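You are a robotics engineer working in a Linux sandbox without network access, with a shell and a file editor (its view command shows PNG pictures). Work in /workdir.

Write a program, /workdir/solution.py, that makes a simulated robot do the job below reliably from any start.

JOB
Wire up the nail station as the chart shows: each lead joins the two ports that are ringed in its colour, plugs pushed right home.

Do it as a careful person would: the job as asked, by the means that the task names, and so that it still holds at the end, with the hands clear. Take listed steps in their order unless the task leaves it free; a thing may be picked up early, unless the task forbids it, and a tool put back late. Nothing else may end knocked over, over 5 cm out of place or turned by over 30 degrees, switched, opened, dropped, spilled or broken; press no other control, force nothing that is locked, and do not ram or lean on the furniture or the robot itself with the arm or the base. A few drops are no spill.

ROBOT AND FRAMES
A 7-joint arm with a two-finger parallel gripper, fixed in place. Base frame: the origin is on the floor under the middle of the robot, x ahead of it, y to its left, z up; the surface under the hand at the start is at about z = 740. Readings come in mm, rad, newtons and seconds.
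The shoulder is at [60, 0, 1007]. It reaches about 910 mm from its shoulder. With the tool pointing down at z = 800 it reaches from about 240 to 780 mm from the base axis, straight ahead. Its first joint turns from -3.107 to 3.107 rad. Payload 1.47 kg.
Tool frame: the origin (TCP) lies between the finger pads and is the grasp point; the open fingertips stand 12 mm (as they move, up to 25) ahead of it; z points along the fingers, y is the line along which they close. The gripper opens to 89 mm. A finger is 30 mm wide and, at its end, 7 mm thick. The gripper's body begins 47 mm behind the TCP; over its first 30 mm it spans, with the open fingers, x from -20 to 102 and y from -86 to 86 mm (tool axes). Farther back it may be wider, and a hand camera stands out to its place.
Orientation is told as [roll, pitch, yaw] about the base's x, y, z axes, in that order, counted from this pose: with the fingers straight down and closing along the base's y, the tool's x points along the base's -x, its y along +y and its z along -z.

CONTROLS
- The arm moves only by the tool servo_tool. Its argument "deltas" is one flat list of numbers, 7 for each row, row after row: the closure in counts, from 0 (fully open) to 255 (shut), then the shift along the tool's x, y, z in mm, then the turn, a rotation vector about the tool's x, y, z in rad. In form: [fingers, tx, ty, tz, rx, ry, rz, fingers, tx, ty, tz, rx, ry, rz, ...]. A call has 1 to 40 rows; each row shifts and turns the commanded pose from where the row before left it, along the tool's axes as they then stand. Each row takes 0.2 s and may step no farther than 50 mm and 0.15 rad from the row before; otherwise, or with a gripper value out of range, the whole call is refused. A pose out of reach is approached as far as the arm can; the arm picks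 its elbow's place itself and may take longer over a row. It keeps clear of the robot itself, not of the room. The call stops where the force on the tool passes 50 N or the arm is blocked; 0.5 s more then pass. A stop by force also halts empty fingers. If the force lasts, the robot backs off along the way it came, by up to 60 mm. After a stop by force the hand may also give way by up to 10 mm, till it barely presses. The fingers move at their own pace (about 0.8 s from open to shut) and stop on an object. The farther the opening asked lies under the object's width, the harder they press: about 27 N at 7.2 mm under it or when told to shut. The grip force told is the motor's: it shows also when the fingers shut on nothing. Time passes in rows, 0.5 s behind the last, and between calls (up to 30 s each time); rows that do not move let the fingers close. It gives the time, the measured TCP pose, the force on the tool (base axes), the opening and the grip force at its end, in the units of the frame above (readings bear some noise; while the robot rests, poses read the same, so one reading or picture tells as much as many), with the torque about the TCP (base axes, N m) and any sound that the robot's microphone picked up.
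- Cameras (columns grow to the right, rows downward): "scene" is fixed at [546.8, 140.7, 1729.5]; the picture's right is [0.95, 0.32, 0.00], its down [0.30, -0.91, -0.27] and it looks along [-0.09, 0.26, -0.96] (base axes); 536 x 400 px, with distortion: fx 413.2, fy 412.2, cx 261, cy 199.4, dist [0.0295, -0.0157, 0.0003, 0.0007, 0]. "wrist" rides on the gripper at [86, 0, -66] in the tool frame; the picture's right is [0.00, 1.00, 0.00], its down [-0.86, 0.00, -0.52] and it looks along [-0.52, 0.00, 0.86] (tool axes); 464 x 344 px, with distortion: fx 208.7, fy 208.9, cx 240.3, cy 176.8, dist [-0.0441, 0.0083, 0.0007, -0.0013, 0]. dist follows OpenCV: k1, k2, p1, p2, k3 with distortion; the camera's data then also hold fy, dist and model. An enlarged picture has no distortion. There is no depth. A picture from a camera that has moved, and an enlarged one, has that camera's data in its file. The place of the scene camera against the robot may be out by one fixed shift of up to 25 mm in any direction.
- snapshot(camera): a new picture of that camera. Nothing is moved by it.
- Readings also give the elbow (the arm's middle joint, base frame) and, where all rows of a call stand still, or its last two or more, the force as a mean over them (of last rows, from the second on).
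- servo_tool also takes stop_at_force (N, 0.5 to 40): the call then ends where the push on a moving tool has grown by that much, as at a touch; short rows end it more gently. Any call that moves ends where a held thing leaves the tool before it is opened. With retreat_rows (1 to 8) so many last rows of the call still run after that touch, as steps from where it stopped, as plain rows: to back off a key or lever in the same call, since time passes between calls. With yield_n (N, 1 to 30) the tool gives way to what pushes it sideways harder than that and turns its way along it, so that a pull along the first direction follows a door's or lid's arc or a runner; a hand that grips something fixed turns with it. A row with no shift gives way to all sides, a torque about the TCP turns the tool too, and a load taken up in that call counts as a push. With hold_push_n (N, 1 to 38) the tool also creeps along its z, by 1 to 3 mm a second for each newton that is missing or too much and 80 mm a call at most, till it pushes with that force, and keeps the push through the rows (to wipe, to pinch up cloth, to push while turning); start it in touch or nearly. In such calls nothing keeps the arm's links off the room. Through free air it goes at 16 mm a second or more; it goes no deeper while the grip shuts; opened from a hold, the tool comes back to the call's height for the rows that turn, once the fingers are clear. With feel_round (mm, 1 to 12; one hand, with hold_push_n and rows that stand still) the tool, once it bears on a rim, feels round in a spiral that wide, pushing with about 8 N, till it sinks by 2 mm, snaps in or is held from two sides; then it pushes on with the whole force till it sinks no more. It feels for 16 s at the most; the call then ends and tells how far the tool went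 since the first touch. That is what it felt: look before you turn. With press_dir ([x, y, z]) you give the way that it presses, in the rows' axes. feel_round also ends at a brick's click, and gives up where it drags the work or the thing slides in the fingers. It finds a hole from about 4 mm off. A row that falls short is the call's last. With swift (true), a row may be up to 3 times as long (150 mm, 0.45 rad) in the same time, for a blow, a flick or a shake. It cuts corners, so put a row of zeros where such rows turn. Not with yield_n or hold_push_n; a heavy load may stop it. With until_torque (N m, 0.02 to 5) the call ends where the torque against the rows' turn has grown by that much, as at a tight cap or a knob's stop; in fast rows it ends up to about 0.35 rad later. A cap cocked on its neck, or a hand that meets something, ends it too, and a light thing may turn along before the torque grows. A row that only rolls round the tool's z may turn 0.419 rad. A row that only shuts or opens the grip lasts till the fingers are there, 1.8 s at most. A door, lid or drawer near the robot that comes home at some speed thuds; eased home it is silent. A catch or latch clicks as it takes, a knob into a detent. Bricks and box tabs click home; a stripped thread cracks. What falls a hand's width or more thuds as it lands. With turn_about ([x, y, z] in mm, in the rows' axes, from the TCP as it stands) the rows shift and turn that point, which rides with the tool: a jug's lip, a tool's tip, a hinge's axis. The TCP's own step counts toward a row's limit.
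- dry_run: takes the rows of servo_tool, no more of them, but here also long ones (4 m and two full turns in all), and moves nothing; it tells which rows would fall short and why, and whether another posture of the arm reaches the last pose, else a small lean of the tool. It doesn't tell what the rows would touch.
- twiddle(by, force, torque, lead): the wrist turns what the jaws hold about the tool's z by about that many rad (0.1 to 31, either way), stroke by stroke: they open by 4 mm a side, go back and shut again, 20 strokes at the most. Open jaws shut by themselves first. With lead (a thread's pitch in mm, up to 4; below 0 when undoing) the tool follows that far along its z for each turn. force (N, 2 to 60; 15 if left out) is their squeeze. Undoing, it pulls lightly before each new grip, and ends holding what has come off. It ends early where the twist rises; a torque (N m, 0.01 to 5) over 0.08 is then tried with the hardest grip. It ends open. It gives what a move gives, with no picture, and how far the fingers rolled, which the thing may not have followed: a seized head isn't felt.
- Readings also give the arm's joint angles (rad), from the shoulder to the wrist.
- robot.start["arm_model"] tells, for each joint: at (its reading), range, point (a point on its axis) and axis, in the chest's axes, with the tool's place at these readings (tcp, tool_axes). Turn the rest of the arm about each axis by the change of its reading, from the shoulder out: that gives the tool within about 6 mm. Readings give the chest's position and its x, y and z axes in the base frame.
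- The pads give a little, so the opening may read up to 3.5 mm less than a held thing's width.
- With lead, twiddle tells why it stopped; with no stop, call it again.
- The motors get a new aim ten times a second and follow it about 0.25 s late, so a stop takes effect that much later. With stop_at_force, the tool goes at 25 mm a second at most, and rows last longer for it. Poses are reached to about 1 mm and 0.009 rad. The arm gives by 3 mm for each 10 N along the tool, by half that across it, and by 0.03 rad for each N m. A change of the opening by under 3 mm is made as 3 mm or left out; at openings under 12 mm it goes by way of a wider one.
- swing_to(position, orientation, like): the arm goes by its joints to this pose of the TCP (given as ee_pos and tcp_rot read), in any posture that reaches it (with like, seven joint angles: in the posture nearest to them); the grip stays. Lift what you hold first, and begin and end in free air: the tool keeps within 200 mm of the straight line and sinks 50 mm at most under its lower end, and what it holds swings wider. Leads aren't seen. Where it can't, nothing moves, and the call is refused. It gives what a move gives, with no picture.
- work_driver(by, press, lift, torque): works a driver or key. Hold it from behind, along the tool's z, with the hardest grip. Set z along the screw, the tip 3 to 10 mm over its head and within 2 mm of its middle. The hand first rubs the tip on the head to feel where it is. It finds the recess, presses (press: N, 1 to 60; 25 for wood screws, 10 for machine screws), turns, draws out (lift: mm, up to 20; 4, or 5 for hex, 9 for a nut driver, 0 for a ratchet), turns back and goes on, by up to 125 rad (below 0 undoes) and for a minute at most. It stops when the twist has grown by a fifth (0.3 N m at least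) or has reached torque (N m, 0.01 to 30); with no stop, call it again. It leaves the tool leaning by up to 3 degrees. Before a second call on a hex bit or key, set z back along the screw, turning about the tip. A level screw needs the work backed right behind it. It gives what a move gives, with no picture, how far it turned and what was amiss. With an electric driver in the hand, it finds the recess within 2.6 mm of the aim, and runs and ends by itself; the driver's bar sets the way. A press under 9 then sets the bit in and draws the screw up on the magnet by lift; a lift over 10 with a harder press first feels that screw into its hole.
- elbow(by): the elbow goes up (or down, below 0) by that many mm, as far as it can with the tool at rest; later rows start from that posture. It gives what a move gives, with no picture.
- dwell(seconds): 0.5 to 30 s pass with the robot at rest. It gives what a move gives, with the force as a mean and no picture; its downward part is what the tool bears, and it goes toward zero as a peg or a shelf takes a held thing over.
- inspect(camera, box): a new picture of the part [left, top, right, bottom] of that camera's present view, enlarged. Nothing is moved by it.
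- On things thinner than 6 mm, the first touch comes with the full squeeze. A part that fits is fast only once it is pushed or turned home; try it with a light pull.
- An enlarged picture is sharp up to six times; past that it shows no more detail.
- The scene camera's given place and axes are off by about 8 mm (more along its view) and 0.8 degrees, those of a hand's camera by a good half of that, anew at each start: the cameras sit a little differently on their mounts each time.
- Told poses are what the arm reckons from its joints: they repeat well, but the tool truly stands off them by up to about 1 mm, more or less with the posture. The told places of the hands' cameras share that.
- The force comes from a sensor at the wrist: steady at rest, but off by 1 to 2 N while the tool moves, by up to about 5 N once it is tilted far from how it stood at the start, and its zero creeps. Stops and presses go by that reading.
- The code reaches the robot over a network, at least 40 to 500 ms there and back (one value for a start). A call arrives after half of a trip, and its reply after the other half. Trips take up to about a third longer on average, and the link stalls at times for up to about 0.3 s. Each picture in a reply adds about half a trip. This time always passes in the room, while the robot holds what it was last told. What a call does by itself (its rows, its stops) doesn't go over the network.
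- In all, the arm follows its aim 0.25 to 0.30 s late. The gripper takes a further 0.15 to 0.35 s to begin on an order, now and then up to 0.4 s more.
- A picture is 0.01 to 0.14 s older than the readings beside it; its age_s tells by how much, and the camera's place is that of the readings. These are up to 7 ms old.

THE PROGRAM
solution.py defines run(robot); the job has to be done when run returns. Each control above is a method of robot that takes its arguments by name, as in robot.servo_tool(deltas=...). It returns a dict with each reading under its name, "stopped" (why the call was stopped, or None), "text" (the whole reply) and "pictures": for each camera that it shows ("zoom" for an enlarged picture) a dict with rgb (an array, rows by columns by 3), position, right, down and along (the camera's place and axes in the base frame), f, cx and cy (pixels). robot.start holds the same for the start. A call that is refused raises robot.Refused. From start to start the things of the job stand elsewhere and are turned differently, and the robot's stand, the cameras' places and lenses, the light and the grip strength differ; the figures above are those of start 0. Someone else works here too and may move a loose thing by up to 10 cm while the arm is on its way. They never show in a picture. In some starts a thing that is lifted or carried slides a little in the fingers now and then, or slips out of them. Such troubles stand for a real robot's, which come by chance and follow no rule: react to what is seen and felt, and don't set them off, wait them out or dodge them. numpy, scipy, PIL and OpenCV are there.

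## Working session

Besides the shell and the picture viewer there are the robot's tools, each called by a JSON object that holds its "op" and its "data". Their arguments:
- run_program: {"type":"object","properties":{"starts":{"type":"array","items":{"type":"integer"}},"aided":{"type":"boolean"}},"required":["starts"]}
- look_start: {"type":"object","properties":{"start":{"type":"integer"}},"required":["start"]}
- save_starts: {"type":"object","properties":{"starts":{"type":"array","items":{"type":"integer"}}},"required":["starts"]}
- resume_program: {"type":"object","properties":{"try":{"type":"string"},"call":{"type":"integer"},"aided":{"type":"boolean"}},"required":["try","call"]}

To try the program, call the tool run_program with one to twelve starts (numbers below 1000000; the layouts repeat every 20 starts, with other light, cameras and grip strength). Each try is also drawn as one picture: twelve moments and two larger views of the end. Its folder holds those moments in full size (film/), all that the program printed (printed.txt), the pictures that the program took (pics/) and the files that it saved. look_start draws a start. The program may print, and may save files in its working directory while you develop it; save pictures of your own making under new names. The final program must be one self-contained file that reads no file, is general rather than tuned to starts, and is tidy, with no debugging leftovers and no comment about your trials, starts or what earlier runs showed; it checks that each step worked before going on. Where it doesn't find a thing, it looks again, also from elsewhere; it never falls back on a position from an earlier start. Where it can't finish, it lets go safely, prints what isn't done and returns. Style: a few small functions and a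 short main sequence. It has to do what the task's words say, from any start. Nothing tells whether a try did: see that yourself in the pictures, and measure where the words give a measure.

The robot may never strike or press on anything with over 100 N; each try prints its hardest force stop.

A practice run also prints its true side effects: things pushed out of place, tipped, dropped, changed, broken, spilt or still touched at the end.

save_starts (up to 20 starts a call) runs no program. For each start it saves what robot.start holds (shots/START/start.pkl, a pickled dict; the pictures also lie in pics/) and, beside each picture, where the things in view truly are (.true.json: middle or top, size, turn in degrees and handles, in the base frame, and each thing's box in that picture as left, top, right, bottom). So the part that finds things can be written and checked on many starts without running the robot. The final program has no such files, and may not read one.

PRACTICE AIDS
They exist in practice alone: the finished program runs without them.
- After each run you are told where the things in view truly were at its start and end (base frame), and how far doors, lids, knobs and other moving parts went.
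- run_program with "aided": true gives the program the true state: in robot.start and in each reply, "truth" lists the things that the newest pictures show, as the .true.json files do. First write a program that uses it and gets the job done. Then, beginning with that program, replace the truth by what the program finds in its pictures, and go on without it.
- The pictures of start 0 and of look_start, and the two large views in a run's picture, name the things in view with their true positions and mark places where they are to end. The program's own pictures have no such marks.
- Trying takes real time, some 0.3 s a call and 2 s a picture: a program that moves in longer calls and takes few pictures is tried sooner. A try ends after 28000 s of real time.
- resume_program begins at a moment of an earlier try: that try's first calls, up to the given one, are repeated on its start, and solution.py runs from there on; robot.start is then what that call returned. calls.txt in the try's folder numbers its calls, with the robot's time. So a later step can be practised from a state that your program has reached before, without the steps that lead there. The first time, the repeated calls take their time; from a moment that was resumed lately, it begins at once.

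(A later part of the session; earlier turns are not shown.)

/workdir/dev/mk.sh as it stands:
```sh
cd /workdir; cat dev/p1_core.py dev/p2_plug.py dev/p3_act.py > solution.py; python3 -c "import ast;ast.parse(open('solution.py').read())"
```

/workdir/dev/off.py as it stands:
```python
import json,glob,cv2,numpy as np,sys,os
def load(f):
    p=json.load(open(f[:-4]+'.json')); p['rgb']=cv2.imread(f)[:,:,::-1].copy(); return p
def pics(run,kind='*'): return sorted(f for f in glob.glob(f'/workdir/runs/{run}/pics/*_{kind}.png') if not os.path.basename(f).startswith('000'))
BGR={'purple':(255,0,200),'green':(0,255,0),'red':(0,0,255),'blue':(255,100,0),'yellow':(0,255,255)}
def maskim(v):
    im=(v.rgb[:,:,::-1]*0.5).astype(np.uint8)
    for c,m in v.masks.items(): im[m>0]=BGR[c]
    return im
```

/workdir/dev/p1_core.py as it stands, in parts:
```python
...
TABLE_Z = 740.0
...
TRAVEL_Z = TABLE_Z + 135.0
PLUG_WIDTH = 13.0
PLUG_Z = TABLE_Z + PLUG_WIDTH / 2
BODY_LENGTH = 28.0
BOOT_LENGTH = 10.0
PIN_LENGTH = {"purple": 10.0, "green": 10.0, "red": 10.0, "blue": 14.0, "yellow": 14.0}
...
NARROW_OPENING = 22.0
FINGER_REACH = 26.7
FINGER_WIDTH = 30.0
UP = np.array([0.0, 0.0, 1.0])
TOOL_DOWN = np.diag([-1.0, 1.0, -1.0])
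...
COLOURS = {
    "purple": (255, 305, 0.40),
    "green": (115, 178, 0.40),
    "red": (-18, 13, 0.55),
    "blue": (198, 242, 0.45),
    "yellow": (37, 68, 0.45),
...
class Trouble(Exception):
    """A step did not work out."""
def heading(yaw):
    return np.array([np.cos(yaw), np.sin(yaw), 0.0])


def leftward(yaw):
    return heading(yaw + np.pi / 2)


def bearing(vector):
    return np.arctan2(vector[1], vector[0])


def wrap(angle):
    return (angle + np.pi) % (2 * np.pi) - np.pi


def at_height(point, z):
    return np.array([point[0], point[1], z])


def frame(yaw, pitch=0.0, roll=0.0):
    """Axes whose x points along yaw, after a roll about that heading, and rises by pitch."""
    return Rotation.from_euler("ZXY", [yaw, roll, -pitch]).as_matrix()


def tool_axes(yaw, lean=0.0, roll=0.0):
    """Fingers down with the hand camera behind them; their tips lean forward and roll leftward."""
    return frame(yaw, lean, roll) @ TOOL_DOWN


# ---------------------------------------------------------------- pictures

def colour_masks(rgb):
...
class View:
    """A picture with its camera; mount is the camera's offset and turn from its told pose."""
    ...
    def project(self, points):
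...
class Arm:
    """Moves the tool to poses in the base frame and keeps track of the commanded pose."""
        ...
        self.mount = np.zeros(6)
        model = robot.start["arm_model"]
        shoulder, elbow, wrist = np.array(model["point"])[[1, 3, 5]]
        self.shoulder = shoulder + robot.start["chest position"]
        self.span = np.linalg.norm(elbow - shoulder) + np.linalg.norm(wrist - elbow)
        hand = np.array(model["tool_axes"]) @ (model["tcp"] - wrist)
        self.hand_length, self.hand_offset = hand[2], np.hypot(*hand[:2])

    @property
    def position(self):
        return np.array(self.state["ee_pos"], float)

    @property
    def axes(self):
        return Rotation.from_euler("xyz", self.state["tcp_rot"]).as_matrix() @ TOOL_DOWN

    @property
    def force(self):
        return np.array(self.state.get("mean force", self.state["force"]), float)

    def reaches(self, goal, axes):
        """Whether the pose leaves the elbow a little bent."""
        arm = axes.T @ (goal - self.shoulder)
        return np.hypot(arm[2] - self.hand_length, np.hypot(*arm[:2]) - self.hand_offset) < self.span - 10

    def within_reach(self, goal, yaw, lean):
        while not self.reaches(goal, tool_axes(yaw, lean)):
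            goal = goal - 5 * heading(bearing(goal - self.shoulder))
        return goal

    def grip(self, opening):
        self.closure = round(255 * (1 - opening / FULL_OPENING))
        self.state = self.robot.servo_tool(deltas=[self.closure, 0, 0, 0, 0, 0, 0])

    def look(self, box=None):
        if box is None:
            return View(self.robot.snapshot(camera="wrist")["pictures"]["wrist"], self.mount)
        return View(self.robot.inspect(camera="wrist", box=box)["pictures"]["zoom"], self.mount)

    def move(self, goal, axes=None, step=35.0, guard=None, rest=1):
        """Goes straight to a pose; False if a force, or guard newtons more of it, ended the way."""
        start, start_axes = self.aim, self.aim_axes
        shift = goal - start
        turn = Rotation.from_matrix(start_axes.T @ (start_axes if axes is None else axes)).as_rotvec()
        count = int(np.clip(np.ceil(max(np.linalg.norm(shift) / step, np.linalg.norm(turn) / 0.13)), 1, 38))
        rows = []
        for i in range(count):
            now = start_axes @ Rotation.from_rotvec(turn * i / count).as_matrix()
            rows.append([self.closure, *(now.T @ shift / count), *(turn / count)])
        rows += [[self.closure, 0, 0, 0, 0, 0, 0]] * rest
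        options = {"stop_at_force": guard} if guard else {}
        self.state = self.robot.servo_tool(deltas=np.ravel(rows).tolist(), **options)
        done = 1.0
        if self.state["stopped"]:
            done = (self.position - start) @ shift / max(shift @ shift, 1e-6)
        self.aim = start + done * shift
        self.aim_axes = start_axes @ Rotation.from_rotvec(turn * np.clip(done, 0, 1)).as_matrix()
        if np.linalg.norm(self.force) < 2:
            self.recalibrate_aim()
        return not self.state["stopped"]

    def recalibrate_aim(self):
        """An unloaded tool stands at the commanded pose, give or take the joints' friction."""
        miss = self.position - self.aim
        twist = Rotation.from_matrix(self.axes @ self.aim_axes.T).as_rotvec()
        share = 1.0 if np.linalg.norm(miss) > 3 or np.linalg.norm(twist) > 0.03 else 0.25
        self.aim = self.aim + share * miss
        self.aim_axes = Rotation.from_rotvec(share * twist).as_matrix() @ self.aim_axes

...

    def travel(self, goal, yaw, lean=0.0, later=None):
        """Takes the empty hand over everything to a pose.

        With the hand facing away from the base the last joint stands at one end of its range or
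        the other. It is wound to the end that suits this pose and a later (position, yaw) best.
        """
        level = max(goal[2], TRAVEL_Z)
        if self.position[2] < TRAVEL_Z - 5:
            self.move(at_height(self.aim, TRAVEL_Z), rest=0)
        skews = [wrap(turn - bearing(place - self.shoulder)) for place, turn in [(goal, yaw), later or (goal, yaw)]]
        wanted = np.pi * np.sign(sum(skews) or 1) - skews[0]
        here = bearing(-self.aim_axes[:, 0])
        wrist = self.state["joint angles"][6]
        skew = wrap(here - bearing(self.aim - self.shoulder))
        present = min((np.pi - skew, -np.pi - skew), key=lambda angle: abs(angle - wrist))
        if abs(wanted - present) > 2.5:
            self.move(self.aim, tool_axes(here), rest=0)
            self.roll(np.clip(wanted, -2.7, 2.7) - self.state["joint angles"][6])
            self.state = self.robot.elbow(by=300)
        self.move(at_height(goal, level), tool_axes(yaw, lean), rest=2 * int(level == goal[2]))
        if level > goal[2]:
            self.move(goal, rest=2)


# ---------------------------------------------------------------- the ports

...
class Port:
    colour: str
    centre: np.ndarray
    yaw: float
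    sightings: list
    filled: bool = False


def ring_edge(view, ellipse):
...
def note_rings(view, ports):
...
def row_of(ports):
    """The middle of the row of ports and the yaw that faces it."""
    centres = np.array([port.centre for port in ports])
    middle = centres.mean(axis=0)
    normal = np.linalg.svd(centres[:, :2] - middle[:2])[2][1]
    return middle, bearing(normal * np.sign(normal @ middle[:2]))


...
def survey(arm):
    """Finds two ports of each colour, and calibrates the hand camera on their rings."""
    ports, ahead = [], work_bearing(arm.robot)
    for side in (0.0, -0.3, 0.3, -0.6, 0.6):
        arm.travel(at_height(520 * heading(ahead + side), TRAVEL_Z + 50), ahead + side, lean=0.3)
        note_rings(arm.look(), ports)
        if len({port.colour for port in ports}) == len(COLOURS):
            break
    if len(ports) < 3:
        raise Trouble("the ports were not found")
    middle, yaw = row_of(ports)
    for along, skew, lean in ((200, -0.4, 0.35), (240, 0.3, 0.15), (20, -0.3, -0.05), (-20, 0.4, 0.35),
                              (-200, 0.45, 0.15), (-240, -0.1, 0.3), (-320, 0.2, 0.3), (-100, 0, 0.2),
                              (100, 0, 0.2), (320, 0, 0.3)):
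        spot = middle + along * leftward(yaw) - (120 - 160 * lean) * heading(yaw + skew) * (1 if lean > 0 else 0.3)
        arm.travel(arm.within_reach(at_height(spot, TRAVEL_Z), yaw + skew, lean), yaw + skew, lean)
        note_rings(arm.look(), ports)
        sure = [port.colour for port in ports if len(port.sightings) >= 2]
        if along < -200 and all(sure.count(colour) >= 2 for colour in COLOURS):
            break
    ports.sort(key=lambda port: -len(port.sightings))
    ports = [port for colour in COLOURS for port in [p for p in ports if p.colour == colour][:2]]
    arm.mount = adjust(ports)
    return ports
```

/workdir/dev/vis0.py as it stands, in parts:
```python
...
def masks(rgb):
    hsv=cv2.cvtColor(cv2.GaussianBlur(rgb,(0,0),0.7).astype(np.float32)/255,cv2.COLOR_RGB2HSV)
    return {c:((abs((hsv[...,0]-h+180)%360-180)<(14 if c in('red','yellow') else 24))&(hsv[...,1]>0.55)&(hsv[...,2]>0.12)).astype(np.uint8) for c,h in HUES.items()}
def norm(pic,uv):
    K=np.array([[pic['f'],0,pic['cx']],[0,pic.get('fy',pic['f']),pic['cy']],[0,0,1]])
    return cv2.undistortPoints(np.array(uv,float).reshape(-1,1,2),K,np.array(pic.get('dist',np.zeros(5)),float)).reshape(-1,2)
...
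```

View /workdir/v/a.png

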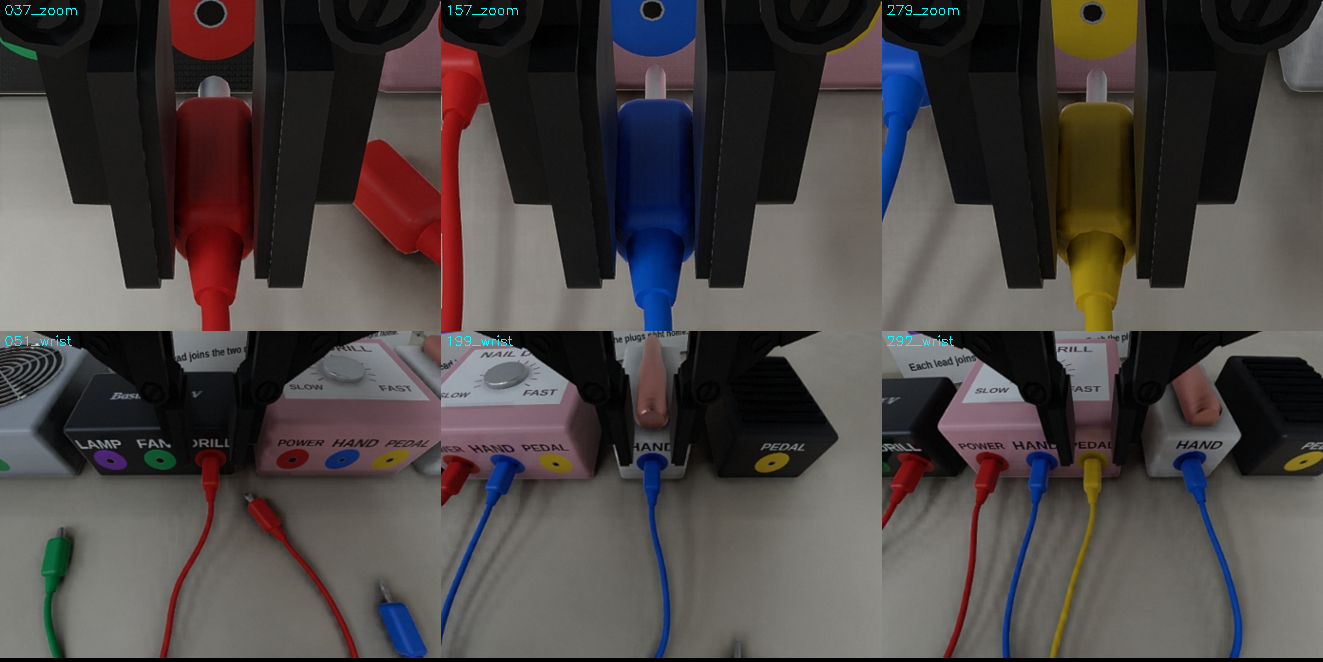

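```bash
cd /workdir && python3 - <<'EOF'
import re
s=open('dev/p1_core.py').read()
a=s.index('    def move(self'); b=s.index('    def recalibrate_aim')
s=s[:a]+'''    def move(self, goal, axes=None, step=35.0, guard=None, rest=1):
        """Goes straight to a pose; False if a force, or guard newtons more of it, ended the way."""
        start, start_axes = self.aim, self.aim_axes
        shift = goal - start
        turn = turn_between(start_axes, start_axes if axes is None else axes)
        count = int(np.clip(np.ceil(max(np.linalg.norm(shift) / step, np.linalg.norm(turn) / 0.13)), 1, 38))
        rows = []
        for i in range(count):
            now = start_axes @ Rotation.from_rotvec(turn * i / count).as_matrix()
            rows.append([self.closure, *(now.T @ shift / count), *(turn / count)])
        rows += [[self.closure, 0, 0, 0, 0, 0, 0]] * rest
        options = {"stop_at_force": guard} if guard else {}
        self.state = self.robot.servo_tool(deltas=np.ravel(rows).tolist(), **options)
        done = 1.0
        if self.state["stopped"]:
            log("  stopped:", self.state["stopped"], self.force)
            done = (self.position - start) @ shift / max(shift @ shift, 1e-6)
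        self.aim = start + done * shift
        self.aim_axes = start_axes @ Rotation.from_rotvec(turn * np.clip(done, 0, 1)).as_matrix()
        if np.linalg.norm(self.force) < 2:
            self.recalibrate_aim()
        return not self.state["stopped"]

'''+s[b:]
a=s.index('    def travel(self'); b=s.index('# ---------------------------------------------------------------- the ports')
s=s[:a]+'''    def can_follow(self, poses, spin=0.0):
        """Whether the joints allow the way through the poses after a roll of the wrist by spin."""
        rows = [[self.closure, 0, 0, 0, 0, 0, spin]]
        here, here_axes = self.aim, self.aim_axes @ Rotation.from_rotvec([0, 0, spin]).as_matrix()
        for goal, axes in poses:
            rows.append([self.closure, *(here_axes.T @ (goal - here)), *turn_between(here_axes, axes)])
            here, here_axes = goal, axes
        return "would fall short" not in self.robot.dry_run(deltas=np.ravel(rows).tolist())

    def travel(self, goal, axes, onward=()):
        """Takes the empty hand over everything to a pose, ready for the poses that are to follow.

        With the hand facing away from the base the last joint stands at one end of its range or
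        the other, so it may first have to be wound round to the other end.
        """
        if self.position[2] < TRAVEL_Z - 5:
            self.move(at_height(self.aim, TRAVEL_Z), rest=0)
        way = [(at_height(goal, max(goal[2], TRAVEL_Z)), axes), (goal, axes), *onward]
        wrist = self.state["joint angles"][6]
        choices = [(count, spin) for count in range(len(way), 1, -1) for spin in (0.0, -wrist - 2 * np.sign(wrist))]
        spin = next((spin for count, spin in choices if self.can_follow(way[:count], spin)), None)
        if spin is None:
            raise Trouble("the arm cannot get there")
        if spin:
            self.roll(spin)
            self.state = self.robot.elbow(by=300)
        if goal[2] < TRAVEL_Z:
            self.move(*way[0], rest=0)
        self.move(goal, axes, rest=2)

    def go_and_look(self, goal, yaw, lean=0.0, boxes=(None,)):
        """Views from a pose, or from as near to it as the arm reaches; none if it cannot."""
        axes = tool_axes(yaw, lean)
        while not self.reaches(goal, axes):
            goal = goal - 5 * heading(bearing(goal - self.shoulder))
        try:
            self.travel(goal, axes)
        except Trouble:
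            return []
        return [self.look(box) for box in boxes]


'''+s[b:]
a=s.index('    def within_reach'); b=s.index('    def grip(self')
s=s[:a]+s[b:]
s=s.replace('''# ---------------------------------------------------------------- pictures
''','''def turn_between(axes, other_axes):
    return Rotation.from_matrix(axes.T @ other_axes).as_rotvec()


# ---------------------------------------------------------------- pictures
''')
s=s.replace('''        arm.travel(at_height(520 * heading(ahead + side), TRAVEL_Z + 50), ahead + side, lean=0.3)
        note_rings(arm.look(), ports)
''','''        for view in arm.go_and_look(at_height(520 * heading(ahead + side), TRAVEL_Z + 50), ahead + side, 0.3):
            note_rings(view, ports)
''')
s=s.replace('''        arm.travel(arm.within_reach(at_height(spot, TRAVEL_Z), yaw + skew, lean), yaw + skew, lean)
        note_rings(arm.look(), ports)
''','''        for view in arm.go_and_look(at_height(spot, TRAVEL_Z), yaw + skew, lean):
            note_rings(view, ports)
''')
s=s.replace('''    filled: bool = False
''','''    filled: bool = False
    tries: int = 0
''')
s=s.replace('''    @property
    def force(self):''','''    @property
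    def holding(self):
        return self.closure == 255 and self.state["width"] > 2

    @property
    def force(self):''')
open('dev/p1_core.py','w').write(s)
EOF
cat > dev/p2_plug.py <<'EOF'


# ---------------------------------------------------------------- the plugs

@dataclass(eq=False)
class Plug:
    """The nose is the middle of the body's front face, where the pin begins."""
    colour: str
    nose: np.ndarray
    yaw: float
    match: float = 0.0

    @property
    def middle(self):
        return self.nose - 20 * heading(self.yaw)


def plug_shape():
    """Corner points of the plug's rounded body and of the boot behind it, x along the pin."""
    rounding = 2.5
    signs = np.array([(x, y, z) for x in (-1, 1) for y in (-1, 1) for z in (-1, 1)])
    bulges = (signs[1:] + 1) / np.linalg.norm(signs[1:] + 1, axis=1, keepdims=True)
    core = np.array([BODY_LENGTH, PLUG_WIDTH, PLUG_WIDTH]) / 2 - rounding
    body = (signs[:, None] * (core + rounding * bulges)).reshape(-1, 3) - [BODY_LENGTH / 2, 0, 0]
    around = np.linspace(0, 2 * np.pi, 12, endpoint=False)
    boot = [(-back, radius * np.cos(a), radius * np.sin(a)) for a in around
            for back, radius in ((BODY_LENGTH, 4.3), (BODY_LENGTH + BOOT_LENGTH, 3.0))]
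    return body, np.array(boot)


PLUG_SHAPE = plug_shape()


def outline(nose, axes):
    return [nose + part @ axes.T for part in PLUG_SHAPE]


def silhouette(view, parts, corner=(0, 0), size=None, scale=1):
    """Where convex parts show in a window of the picture that is enlarged by scale."""
    canvas = np.zeros(size or view.rgb.shape[:2], np.uint8)
    for part in parts:
        pixels = (view.project(part) - corner + 0.5) * scale - 0.5
        cv2.fillConvexPoly(canvas, cv2.convexHull(np.round(pixels * 16).astype(np.int32)), 1, shift=4)
    return canvas > 0


def evidence_for(view, colour, centre):
    """A function that gives, for each pixel of a shape near centre, 1 if it has the colour, -1 if none."""
    per_mm = view.matrix[0, 0] / max((centre - view.origin) @ view.axes[:, 2], 40)
    half, scale = int(45 * per_mm), max(4 / per_mm, 1)
    corner = view.project(centre)[0].round() - half
    evidence = view.masks[colour].astype(np.float32) + sum(view.masks.values()) - 1
    size = (int(2 * half * scale),) * 2
    window = np.column_stack([np.eye(2) * scale, (0.5 - corner) * scale - 0.5])
    evidence = cv2.GaussianBlur(cv2.warpAffine(evidence, window, size), (0, 0), 0.7 * per_mm * scale)

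    def under(parts):
        return np.append(evidence[silhouette(view, parts, corner, size, scale)], 0)
    return under


def climb(rate, guess, steps):
    """The values near guess that rate best, and their rating."""
    simplex = np.vstack([np.zeros(len(steps)), np.eye(len(steps))])
    best = minimize(lambda x: -rate(guess + x * steps), simplex[0], method="Nelder-Mead",
                    options={"initial_simplex": simplex, "xatol": 0.05, "fatol": 1e-3, "maxfev": 250})
    return guess + best.x * steps, -best.fun


def fit_plug(view, colour, centre):
    """The pose of the plug that lies on the table with its body about centre."""
    under = evidence_for(view, colour, centre)

    def nose_of(pose):
        return at_height(pose, PLUG_Z) + BODY_LENGTH / 2 * heading(pose[2])

    def rate(pose):
        return under(outline(nose_of(pose), frame(pose[2]))).mean()

    trials = [np.array([*(centre + shift * heading(yaw))[:2], yaw])
              for yaw in np.arange(0, 2 * np.pi, np.pi / 12) for shift in (-5, 0, 5)]
    guess = max(trials, key=rate)
    pose, match = max((climb(rate, guess + [0, 0, flip], np.array([2, 2, 0.15])) for flip in (0, np.pi)),
                      key=lambda result: result[1])
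    return Plug(colour, nose_of(pose), wrap(pose[2]), match)


def grid(origin, yaw, ahead, left):
    """A level grid of points 1 mm apart, over a range ahead of origin and a range to its left."""
    ahead, left = np.meshgrid(np.arange(*ahead), np.arange(*left))
    return origin + ahead[..., None] * heading(yaw) + left[..., None] * leftward(yaw)


def mask_at(view, mask, points):
    """The mask's values where the view sees a grid of points; 0 outside the picture."""
    pixels = view.project(points).reshape(*points.shape[:2], 2).astype(np.float32)
    return cv2.remap(mask, pixels, None, cv2.INTER_NEAREST)


def clutter(views, colours, points):
    """The share of a grid of points at which some view shows one of the colours."""
    seen = [mask_at(view, sum(view.masks[colour] for colour in colours), points) for view in views if colours]
    return np.mean(np.any(seen, axis=0)) if seen else 0.0


def plugs_in(view, colours, ports):
    """The plugs of these colours that the view shows lying on the table in front of the ports."""
    middle, yaw = row_of(ports)
    table = grid(at_height(middle, PLUG_Z), yaw, (-400, 0), (-600, 600))
    pixels = view.project(table).reshape(*table.shape[:2], 2).astype(np.float32)
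    coloured = cv2.remap(sum(view.masks.values()), pixels, None, cv2.INTER_NEAREST)
    found = []
    for colour in colours:
        mask = view.masks[colour].copy()
        for port in ports:
            if port.filled and port.colour == colour:
                seated = silhouette(view, outline(port.centre, frame(port.yaw))).astype(np.uint8)
                mask[cv2.dilate(seated, np.ones((5, 5))) > 0] = 0
        mask = cv2.morphologyEx(cv2.remap(mask, pixels, None, cv2.INTER_NEAREST), cv2.MORPH_CLOSE, np.ones((7, 7)))
        thickness = cv2.GaussianBlur(cv2.distanceTransform(mask * coloured, cv2.DIST_L2, 5), (0, 0), 2)
        for _ in range(5):
            _, most, _, (column, row) = cv2.minMaxLoc(thickness)
            if most < 3.6:
                break
            cv2.circle(thickness, (column, row), 18, 0, -1)
            found.append(fit_plug(view, colour, table[row, column]))
    return distinct(plug for plug in found if plug.match > 0.55)


def distinct(plugs):
    """The best sighting of each plug, best first."""
    kept = []
    for plug in sorted(plugs, key=lambda plug: -plug.match):
        if all(other.colour != plug.colour or np.linalg.norm(other.middle - plug.middle) > 14 for other in kept):
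            kept.append(plug)
    return kept


def plug_at(view, port):
    """The plug that stands in the port, if any; its rear end tells how far it stands out."""
    ahead, axes = heading(port.yaw), frame(port.yaw)
    under = evidence_for(view, port.colour, port.centre - 20 * ahead)
    front = outline(port.centre + 4 * ahead, axes)
    gap = max(np.arange(-4, PIN_LENGTH[port.colour], 0.5),
              key=lambda gap: under(front + outline(port.centre - gap * ahead, axes)).sum())
    nose = port.centre - gap * ahead
    return Plug(port.colour, nose, port.yaw, under(outline(nose, axes)).mean())
EOF
cat > dev/p3_act.py <<'EOF'


# ---------------------------------------------------------------- what to do next

@dataclass
class Scene:
    """The loose plugs, the plugs that stand in a port but are not home, and the views that showed them."""
    loose: list
    unseated: dict
    views: list


def overview(arm, ports):
    """Looks down on the whole row, and from other places too while a plug is missing."""
    middle, yaw = row_of(ports)
    scene, found = Scene([], {}, []), []
    for along, back, height in ((0, 115, 375), (180, 80, 270), (-180, 80, 270), (0, 230, 250)):
        spot = at_height(middle + along * leftward(yaw) - back * heading(yaw), TABLE_Z + height)
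        views = arm.go_and_look(spot, yaw, boxes=OVERVIEW_BOXES)
        if views and not scene.views:
            scene.views, scene.unseated = views, check_seats(views, ports)
        wanted = [port.colour for port in ports if not port.filled and port not in scene.unseated]
        found = distinct(found + [plug for view in views for plug in plugs_in(view, set(wanted), ports)])
        scene.loose = [plug for colour in COLOURS for plug in [p for p in found if p.colour == colour][:wanted.count(colour)]]
        log("overview", along, back, len(wanted), [(p.colour[0], *(frame(yaw).T @ (p.nose - middle))[1::-1].round().astype(int).tolist(), round(np.degrees(wrap(p.yaw - yaw))), round(float(p.match), 2)) for p in found])
        if scene.views and len(scene.loose) == len(wanted):
            break
    return scene


def check_seats(views, ports):
    """Empties the ports that no longer show a plug right home; gives the plugs that stand out of theirs."""
    unseated, notes = {}, []
    for port in ports:
        view = min(views, key=lambda view: np.linalg.norm(view.project(port.centre) - np.array(view.rgb.shape[1::-1]) / 2))
        plug = plug_at(view, port)
        gap = (port.centre - plug.nose) @ heading(port.yaw)
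        notes.append((port.colour[0] + "+" * port.filled, round(float(gap), 1), round(float(plug.match), 2)))
        if port.filled and (plug.match < 0.4 or gap > 2.6):
            port.filled = False
        if port.tries and not port.filled and plug.match > 0.55:
            unseated[port] = plug
    log("seats", notes)
    return unseated


def partner(port, ports):
    return next((other for other in ports if other.colour == port.colour and other is not port), port)


def cord_path(port, other):
    """Roughly where the cord will hang from a port: half way round its loop, or all the way."""
    back = (255 - 0.35 * np.linalg.norm(other.centre - port.centre)) * heading(port.yaw)
    t = np.linspace(0, 1 if other.filled else 0.4, 30)[:, None]
    return port.centre + (other.centre - port.centre) * t * t * (3 - 2 * t) - 3 * t * (1 - t) * back


def cost(plug, port, scene, ports):
    """Low for a short move of a clear plug that buries no other plug and crosses no cord."""
    other = partner(port, ports)
    path = cord_path(port, other)[:, :2]
    total = np.linalg.norm(plug.nose - port.centre) / 300 + 1.5 * port.tries
    for rest in scene.loose:
        if rest is plug:
            continue
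        total += 10 * np.clip(2.5 - np.linalg.norm((rest.middle - port.centre + 20 * heading(port.yaw))[:2]) / 22, 0, 1)
        total += 2 * max(0, 1 - np.linalg.norm(path - rest.middle[:2], axis=1).min() / 40)
        if rest.colour == plug.colour:
            total += 1.5 * ((rest.middle - plug.middle) @ (other.centre - port.centre) < 0)
    movable = {rest.colour for rest in scene.loose} - {plug.colour}
    return total + 15 * clutter(scene.views, movable, grid(plug.nose, plug.yaw, (-36, 0), (-20, 20)))


def next_move(scene, ports):
    """The plug to take next and its port, or None if no plug was found for any free port."""
    moves = [(1.5 * port.tries - 3, plug, port) for port, plug in scene.unseated.items()]
    moves += [(cost(plug, port, scene, ports), plug, port) for plug in scene.loose for port in ports
              if port.colour == plug.colour and not port.filled and port not in scene.unseated]
    moves = [move for move in moves if move[2].tries < MOST_TRIES]
    log("costs", sorted((round(float(m[0]), 1), m[1].colour[0]) for m in moves)[:5])
    return min(moves, key=lambda move: move[0])[1:] if moves else None


def free_spot(port, scene, ports):
    """A clear place on the table near the port, for a plug's nose."""
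    ahead = heading(port.yaw)
    inward = (partner(port, ports).centre - port.centre) * 0.2
    ideal = at_height(port.centre + inward - 75 * ahead, PLUG_Z)
    foreign = set(COLOURS) - {port.colour}

    def badness(spot):
        return (np.linalg.norm(spot - ideal) / 100
                + 15 * clutter(scene.views, foreign, grid(spot, port.yaw, (-40, 12), (-26, 26)))
                + 3 * sum(np.linalg.norm(spot - 20 * ahead - plug.middle) < 45 for plug in scene.loose)
                + 2 * sum(abs((spot - other.centre) @ leftward(port.yaw)) < 28 for other in ports if other.filled))
    return min((ideal + along * leftward(port.yaw) - back * ahead
                for along in range(-80, 81, 10) for back in (-15, 10, 35, 60)), key=badness)


# ---------------------------------------------------------------- handling

@dataclass
class Hold:
    """How a plug sits in the hand: its nose in the tool's frame and the tool's lean against it."""
    colour: str
    nose: np.ndarray
    lean: float

    def pose(self, nose, yaw, roll=0.0):
        """The tool's pose that puts the plug's nose there, level and pointing along yaw."""
        axes = tool_axes(yaw, self.lean, roll)
        return nose - axes @ self.nose, axes


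def hold_for(plug, lean, setback=0.0):
    """The fingertips end just off the table and the nose stands out ahead of them."""
    rise = 3.0 - 4 * lean + FINGER_WIDTH * np.sin(lean)
    corner_to_nose = np.array([4.5 + setback, 0, PLUG_WIDTH / 2 - rise])
    return Hold(plug.colour, tool_axes(0, lean).T @ corner_to_nose + [-FINGER_WIDTH / 2, 0, FINGER_REACH], lean)


def room_ahead(plug, port):
    """How far the hand may go on along the plug, from its usual hold, before it nears the devices."""
    turn = wrap(plug.yaw - port.yaw)
    room = (port.centre - plug.nose) @ heading(port.yaw) - 1.5 - HAND_HALF_WIDTH * abs(np.sin(turn))
    return 4.5 + room / max(np.cos(turn), 0.3)


def plan_grasp(arm, plug, port):
    """The hold, and the roll at the port, with the least slant that the arm's reach asks for."""
    outward = np.sign((port.centre - arm.shoulder) @ leftward(port.yaw))
    setback = np.clip(-room_ahead(plug, port), 0, 14)
    for slant in np.linspace(0, 1.6, 33):
        hold, roll = hold_for(plug, 0.14 * slant, setback), outward * 0.42 * min(slant, 1.2)
        if arm.reaches(*hold.pose(port.centre + 28 * heading(port.yaw), port.yaw, roll)):
            break
    while hold.lean < 0.3 and not arm.reaches(*hold.pose(plug.nose, plug.yaw)):
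        hold = hold_for(plug, hold.lean + 0.02, setback)
    return hold, roll


def way_in(hold, port, roll):
    """The pose at which a plug is looked over before its port, and the farthest that it is pressed to."""
    ahead = heading(port.yaw)
    return [hold.pose(port.centre + shift, port.yaw, roll) for shift in (22 * UP - 65 * ahead, 10 * ahead)]


def hover_over(arm, plug, port, ports):
    """Brings the hand over the plug and looks again till the plug is where the hand is."""
    for _ in range(4):
        hold, roll = plan_grasp(arm, plug, port)
        goal, axes = hold.pose(plug.nose, plug.yaw)
        arm.travel(goal + 45 * UP, axes, onward=[(goal, axes), *way_in(hold, port, roll)])
        view = arm.look()
        seen = plugs_in(view, [plug.colour], ports)
        if not seen:
            break
        before, plug = plug, min(seen, key=lambda other: np.linalg.norm(other.nose - plug.nose))
        log("hover", plug.nose, np.degrees(plug.yaw), plug.match, "moved", plug.nose - before.nose, np.degrees(plug.yaw - before.yaw))
        if np.linalg.norm(plug.nose - before.nose) < 7 and abs(wrap(plug.yaw - before.yaw)) < 0.2:
            return plug, view
    raise Trouble("the plug is no longer where it was seen")


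def landing(view, plug, port):
    """How far ahead of the hold the fingers come down clear of other cords, to slide into place."""
    foreign = set(COLOURS) - {plug.colour}

    def badness(shift):
        crossing = [clutter([view], foreign, grid(plug.nose + rise * UP, plug.yaw, (shift - 36, shift - 2), (-12, 12)))
                    for rise in (0, 7)]
        return np.mean(crossing) + abs(shift) * (0.001 if shift > 0 else 0.002)
    return min((shift for shift in range(-32, 41, 4) if shift <= max(0, room_ahead(plug, port))), key=badness)


def pick(arm, plug, hold, shift=0):
    """Closes the fingers on the plug, a little higher if a cord gets in between; gives the hold as it is."""
    goal, axes = hold.pose(plug.nose, plug.yaw)
    down = goal + shift * heading(plug.yaw)
    arm.move(down + 25 * UP, axes, guard=5, rest=0)
    free = arm.move(down, step=4, guard=4, rest=2)
    if shift and free:
        arm.move(goal, step=4, guard=4, rest=2)
    log("down", shift, free, arm.position - goal, arm.force)
    if np.linalg.norm(arm.position - goal) > 3.5:
        raise Trouble("the fingers met something beside the plug")
    for rise in (0, 2.5):
        if rise:
            arm.grip(NARROW_OPENING)
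            arm.move(goal + rise * UP)
        arm.grip(0)
        log("width", arm.state["width"], arm.state["grasp_force"])
        if abs(arm.state["width"] - PLUG_WIDTH) < 1.2:
            return Hold(plug.colour, arm.axes.T @ (plug.nose - arm.position) * [1, 0, 1], hold.lean)
    arm.grip(NARROW_OPENING)
    raise Trouble("the fingers did not close on the plug alone")


def carry(arm, goal, axes):
    """Takes the held plug up, above the plugs and cords that are in place, and over to a pose."""
    for stage in (at_height(arm.aim, goal[2]), goal):
        arrived = arm.move(stage, axes if stage is goal else None, step=10, guard=6, rest=2 * (stage is goal))
        if not arm.holding:
            raise Trouble("the plug slipped out of the fingers")
        if not arrived:
            raise Trouble("the lead is caught")


def check_hold(arm, hold):
    """Looks how the plug sits in the fingers now."""
    view = arm.look(HOLD_BOX)
    under = evidence_for(view, hold.colour, arm.position + arm.axes @ (hold.nose + [BODY_LENGTH / 2, 0, 0]))
    spread = np.array([1.5, 3.0, 0.08])

    def slid(by):
        turned = Rotation.from_rotvec([0, by[2], 0]).as_matrix()
        pivot = np.array([0, 0, hold.nose[2]])
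        return Hold(hold.colour, pivot + turned @ (hold.nose - pivot) + [by[0], 0, by[1]], hold.lean + by[2])

    def shown(by):
        now = slid(by)
        return under(outline(arm.position + arm.axes @ now.nose, arm.axes @ tool_axes(0, now.lean).T))

    area = shown(np.zeros(3)).size
    by, _ = climb(lambda by: shown(by).sum() / area - 0.002 * np.sum((by / spread) ** 2), np.zeros(3), spread)
    log("hold", hold.nose, hold.lean, "slid", by[:2], round(by[2], 3), "match", shown(np.zeros(3)).mean(), shown(by).mean(), "pose", arm.state["ee_pos"], arm.state["tcp_rot"])
    if shown(by).mean() < 0.6 or np.any(np.abs(by) > [2.5, 4, 0.12]):
        raise Trouble("the plug has slid in the fingers")
    return slid(by)


def push(arm, home, port):
    """Pushes the held plug on along its port; tells if it went "home", is "blocked" or "stuck" part way."""
    ahead, pin = heading(port.yaw), PIN_LENGTH[port.colour]
    goal, snapped = home + max((arm.aim - home) @ ahead + 3, 4 - pin) * ahead, False
    while True:
        arm.move(goal, step=2, rest=2)
        force, gap = -arm.force @ ahead, (home - arm.position) @ ahead
        log("  push", round(force, 1), "gap", round(gap, 1), frame(port.yaw).T[1:] @ (arm.position - home), frame(port.yaw).T[1:] @ arm.force, arm.state.get("heard", ""), arm.state["width"])
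        blocked = force > 12 and gap > pin - 1.5
        if snapped or blocked or force > MOST_PUSH or gap < -5 or arm.state["stopped"]:
            break
        snapped = "snap" in str(arm.state.get("heard"))
        goal = goal + (2 if snapped else 3) * ahead
    arm.move(goal - (goal - arm.position) @ ahead * ahead, rest=0)
    return "home" if snapped or (force > MOST_PUSH and abs(gap) < 2) else "blocked" if blocked else "stuck"


def insert(arm, hold, port, roll):
    """Finds the hole with the pin and pushes the plug in; True if it went home."""
    clear = (PIN_LENGTH[port.colour] + 5) * heading(port.yaw)
    for left, up in ((0, 0), (0, 2.5), (0, -2.5), (2.5, 0), (-2.5, 0)):
        home, axes = hold.pose(port.centre + left * leftward(port.yaw) + up * UP, port.yaw, roll)
        for stage in (at_height(home - clear, arm.aim[2]), home - clear):
            arm.move(stage, axes, step=10, guard=6, rest=1)
        log("ready", frame(port.yaw).T @ (arm.position - home + clear), arm.force)
        if not arm.holding or np.linalg.norm(arm.position - home + clear) > 3:
            break
        outcome = push(arm, home, port)
        if outcome != "blocked":
            return outcome == "home"
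        arm.move(home - clear, step=4)
    raise Trouble("the pin did not find its hole")


def let_go(arm):
    arm.grip(NARROW_OPENING)
    arm.move(arm.aim - 45 * arm.aim_axes[:, 2], step=15, rest=0)


def set_down(arm, hold, spot, yaw):
    """Lays the held plug on the spot, turned as far toward yaw as the wrist allows."""
    present = bearing(-arm.aim_axes[:, 0])
    for share in np.linspace(1, 0, 11):
        goal, axes = hold.pose(spot, present + share * wrap(yaw - present))
        above = goal + 42 * UP
        if arm.reaches(goal, axes) and arm.can_follow([(above, axes), (goal, axes)]):
            if arm.move(at_height(arm.aim, above[2]), step=10, guard=6, rest=0):
                arm.move(above, axes, step=10, guard=6, rest=0)
            break
    log("set down", share, arm.position - above)
    if arm.holding:
        arm.move(at_height(arm.aim, goal[2] + 0.5), step=5, guard=3)


def connect(arm, plug, port, scene, ports):
    """Picks a loose plug up and presses it into the port; if that fails it is laid down again."""
    plug, view = hover_over(arm, plug, port, ports)
    hold, roll = plan_grasp(arm, plug, port)
    log("slant", hold.lean, roll, "room", room_ahead(plug, port), "j7", arm.state["joint angles"][6])
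    hold = pick(arm, plug, hold, landing(view, plug, port))
    try:
        if not arm.can_follow(way_in(hold, port, roll)):
            raise Trouble("the wrist cannot turn the plug to its port")
        carry(arm, *way_in(hold, port, roll)[0])
        hold = check_hold(arm, hold)
        return insert(arm, hold, port, roll)
    except Trouble:
        if arm.holding:
            set_down(arm, hold, free_spot(port, scene, ports), port.yaw)
        raise


def press_again(arm, plug, port):
    """Takes hold of a plug that stands part way in its port and pushes it on."""
    hold, _ = plan_grasp(arm, plug, port)
    hold = hold_for(plug, hold.lean, setback=4)
    goal, axes = hold.pose(plug.nose, plug.yaw)
    arm.travel(goal + 45 * UP, axes, onward=[(goal, axes)])
    hold = pick(arm, plug, hold)
    return push(arm, hold.pose(port.centre, port.yaw)[0], port) == "home"


def log(*parts):
    with np.printoptions(precision=1, suppress=True):
        print(*[round(float(p), 2) if isinstance(p, (float, np.floating)) else p for p in parts])


def wire_up(arm, ports):
    """Looks, puts one plug home and looks again, till every port has its plug or nothing more helps."""
    while True:
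        scene = overview(arm, ports)
        move = next_move(scene, ports)
        if move is None:
            return
        plug, port = move
        port.tries += 1
        log("MOVE", port.colour, round((row_of(ports)[0] - port.centre) @ leftward(port.yaw)), "try", port.tries, "t", arm.state["t"])
        try:
            port.filled = press_again(arm, plug, port) if port in scene.unseated else connect(arm, plug, port, scene, ports)
        except Trouble as trouble:
            print(f"TROUBLE {port.colour} plug: {trouble}")
        let_go(arm)


def run(robot):
    arm = Arm(robot)
    ports = survey(arm)
    print("mount", arm.mount.round(4).tolist(), [(p.colour, *p.centre[:2].round(1).tolist()) for p in ports], ports[0].yaw)
    arm.grip(NARROW_OPENING)
    wire_up(arm, ports)
    print("\n" * 40, "done", sum(port.filled for port in ports), [port.tries for port in ports])
EOF
python3 - <<'EOF'
s=open('/workdir/dev/p1_core.py').read()
s=s.replace('''UP = np.array''','''HAND_HALF_WIDTH = 34.0
MOST_PUSH = 38.0
MOST_TRIES = 6
OVERVIEW_BOXES = ([0, 5, 190, 170], [137, 5, 327, 170], [274, 5, 464, 170])
HOLD_BOX = [180, 175, 300, 275]
UP = np.array''',1)
open('/workdir/dev/p1_core.py','w').write(s)
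EOF
sh dev/mk.sh; cat > dev/t_hold.py <<'EOF'
from off import *
import re,time
exec(open('/workdir/solution.py').read())
class A(Arm):
    def __init__(s): pass
    def look(s,box): return s.v
for run in sys.argv[1:]:
    txt=open(f'/workdir/runs/{run}/printed.txt').read()
    mount=np.array(eval(re.search(r'mount (\[.*?\])',txt).group(1)))
    holds=re.findall(r'hold \[(.*?)\] (\S+) .*?pose (\[.*?\]) (\[.*?\])',txt)
    zs=[f for f in pics(run,'zoom') if load(f)['f']>700]
    for (n,l,p,r),f in zip(holds,zs):
        a=A(); a.state={'ee_pos':eval(p),'tcp_rot':eval(r)}; a.v=View(load(f),mount)
        nose=np.array(n.split(),float)
        px=a.v.project(a.position+a.axes@(nose+[14,0,0]))[0].astype(int)
        c=max(COLOURS,key=lambda c:a.v.masks[c][px[1]-40:px[1]+40,px[0]-30:px[0]+30].sum())
        t=time.time()
        try: check_hold(a,Hold(c,nose,float(l)))
        except Trouble as e: print(e)
EOF
cd dev && python3 t_hold.py 008_start0 008_start19 | cut -c1-80
```

```text
hold [-19.6   0.   22.6] 0.0 slid [-0.5  0.2] 0.01 match 0.82 0.83 pose [455.9, 
hold [-19.1  -0.   22.8] 0.0 slid [-0.1  0.4] 0.01 match 0.82 0.83 pose [503.4, 
hold [-19.8   0.   22.5] 0.0 slid [ 0.5 -0. ] -0.0 match 0.85 0.85 pose [319.0, 
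hold [-19.7  -0.   22.5] 0.0 slid [ 0.6 -0.5] 0.0 match 0.84 0.83 pose [425.4, 4
hold [-19.4  -0.   22.9] 0.0 slid [ 0.5 -0.8] 0.01 match 0.86 0.85 pose [533.7, 
hold [-19.2  -0.   23.6] 0.0 slid [0.2 0.3] -0.01 match 0.84 0.84 pose [620.6, 2
hold [-19.2   0.   23.8] 0.03 slid [ 0.4 -0.1] -0.01 match 0.86 0.86 pose [243.3
hold [-19.4   0.   22.8] 0.0 slid [0.6 0.4] -0.03 match 0.87 0.86 pose [396.8, 4
hold [-19.4   0.   23.1] 0.0 slid [0.3 0.1] 0.01 match 0.81 0.82 pose [563.2, 31
hold [-19.6   0.   24.5] 0.03 slid [ 1.  -0.8] -0.01 match 0.86 0.84 pose [689.7
hold [-19.3   0.   23.4] 0.0 slid [-0.4  1. ] -0.04 match 0.72 0.72 pose [526.7,
hold [-20.1   0.   22.6] 0.0 slid [-0.8  0.7] -0.01 match 0.68 0.69 pose [573.9,
hold [-19.5  -0.   23. ] 0.0 slid [-1.3  1.9] -0.04 match 0.68 0.71 pose [391.0,
hold [-18.9  -0.   23.1] 0.0 slid [-0.7  0.5] 0.0 match 0.79 0.8 pose [498.1, 37
hold [-19.4   0.   23.3] 0.0 slid [ 0.2 -0.3] 0.03 match 0.82 0.83 pose [603.9, 
hold [-19.4  -0.   22.8] 0.0 slid [-0.1  0.4] -0.01 match 0.76 0.76 pose [313.4,
hold [-19.3   0.   23.1] 0.0 slid [-0.8  0.4] 0.02 match 0.68 0.69 pose [467.8, 
hold [-19.1  -0.   23.7] 0.0 slid [0.7 0.1] -0.03 match 0.78 0.76 pose [634.2, 2
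hold [-20.   -0.   26.6] 0.11 slid [-0.2 -0.8] 0.01 match 0.77 0.78 pose [754.4,
```

```bash
cd /workdir && python3 - <<'EOF'
s=open('dev/p3_act.py').read()
s=s.replace('''    spread = np.array([1.5, 3.0, 0.08])''','''    spread = np.array([0.7, 3.0, 0.08])''')
s=s.replace('''np.zeros(3), spread)
    log("hold"''','''np.zeros(3), np.array([1, 3, 0.08]))
    log_truth(arm, hold)
    log("hold"''')
s=s.replace('''def wire_up(''','''def log_truth(arm, hold):
    things = getattr(arm, "truth", None) or []
    things = things["things"] if isinstance(things, dict) else things
    near = [t for t in things if t["name"] == hold.colour + " plug" and np.linalg.norm(t["centre"] - arm.position) < 45]
    for t in near:
        log("  truth in hand", arm.axes.T @ (t["centre"] - arm.position) - hold.nose - [14 if t["size"][2] == 48 else 12, 0, 0], t["yaw"], t["tilt"], t["foot_top_z"])


def wire_up(''')
open('dev/p3_act.py','w').write(s)
s=open('dev/p1_core.py').read()
s=s.replace('''        return View(self.robot.inspect(camera="wrist", box=box)["pictures"]["zoom"], self.mount)
''','''        reply = self.robot.inspect(camera="wrist", box=box)
        self.truth = reply.get("truth")
        return View(reply["pictures"]["zoom"], self.mount)
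''')
open('dev/p1_core.py','w').write(s)
EOF
sh dev/mk.sh
```

```text
(no output)
```

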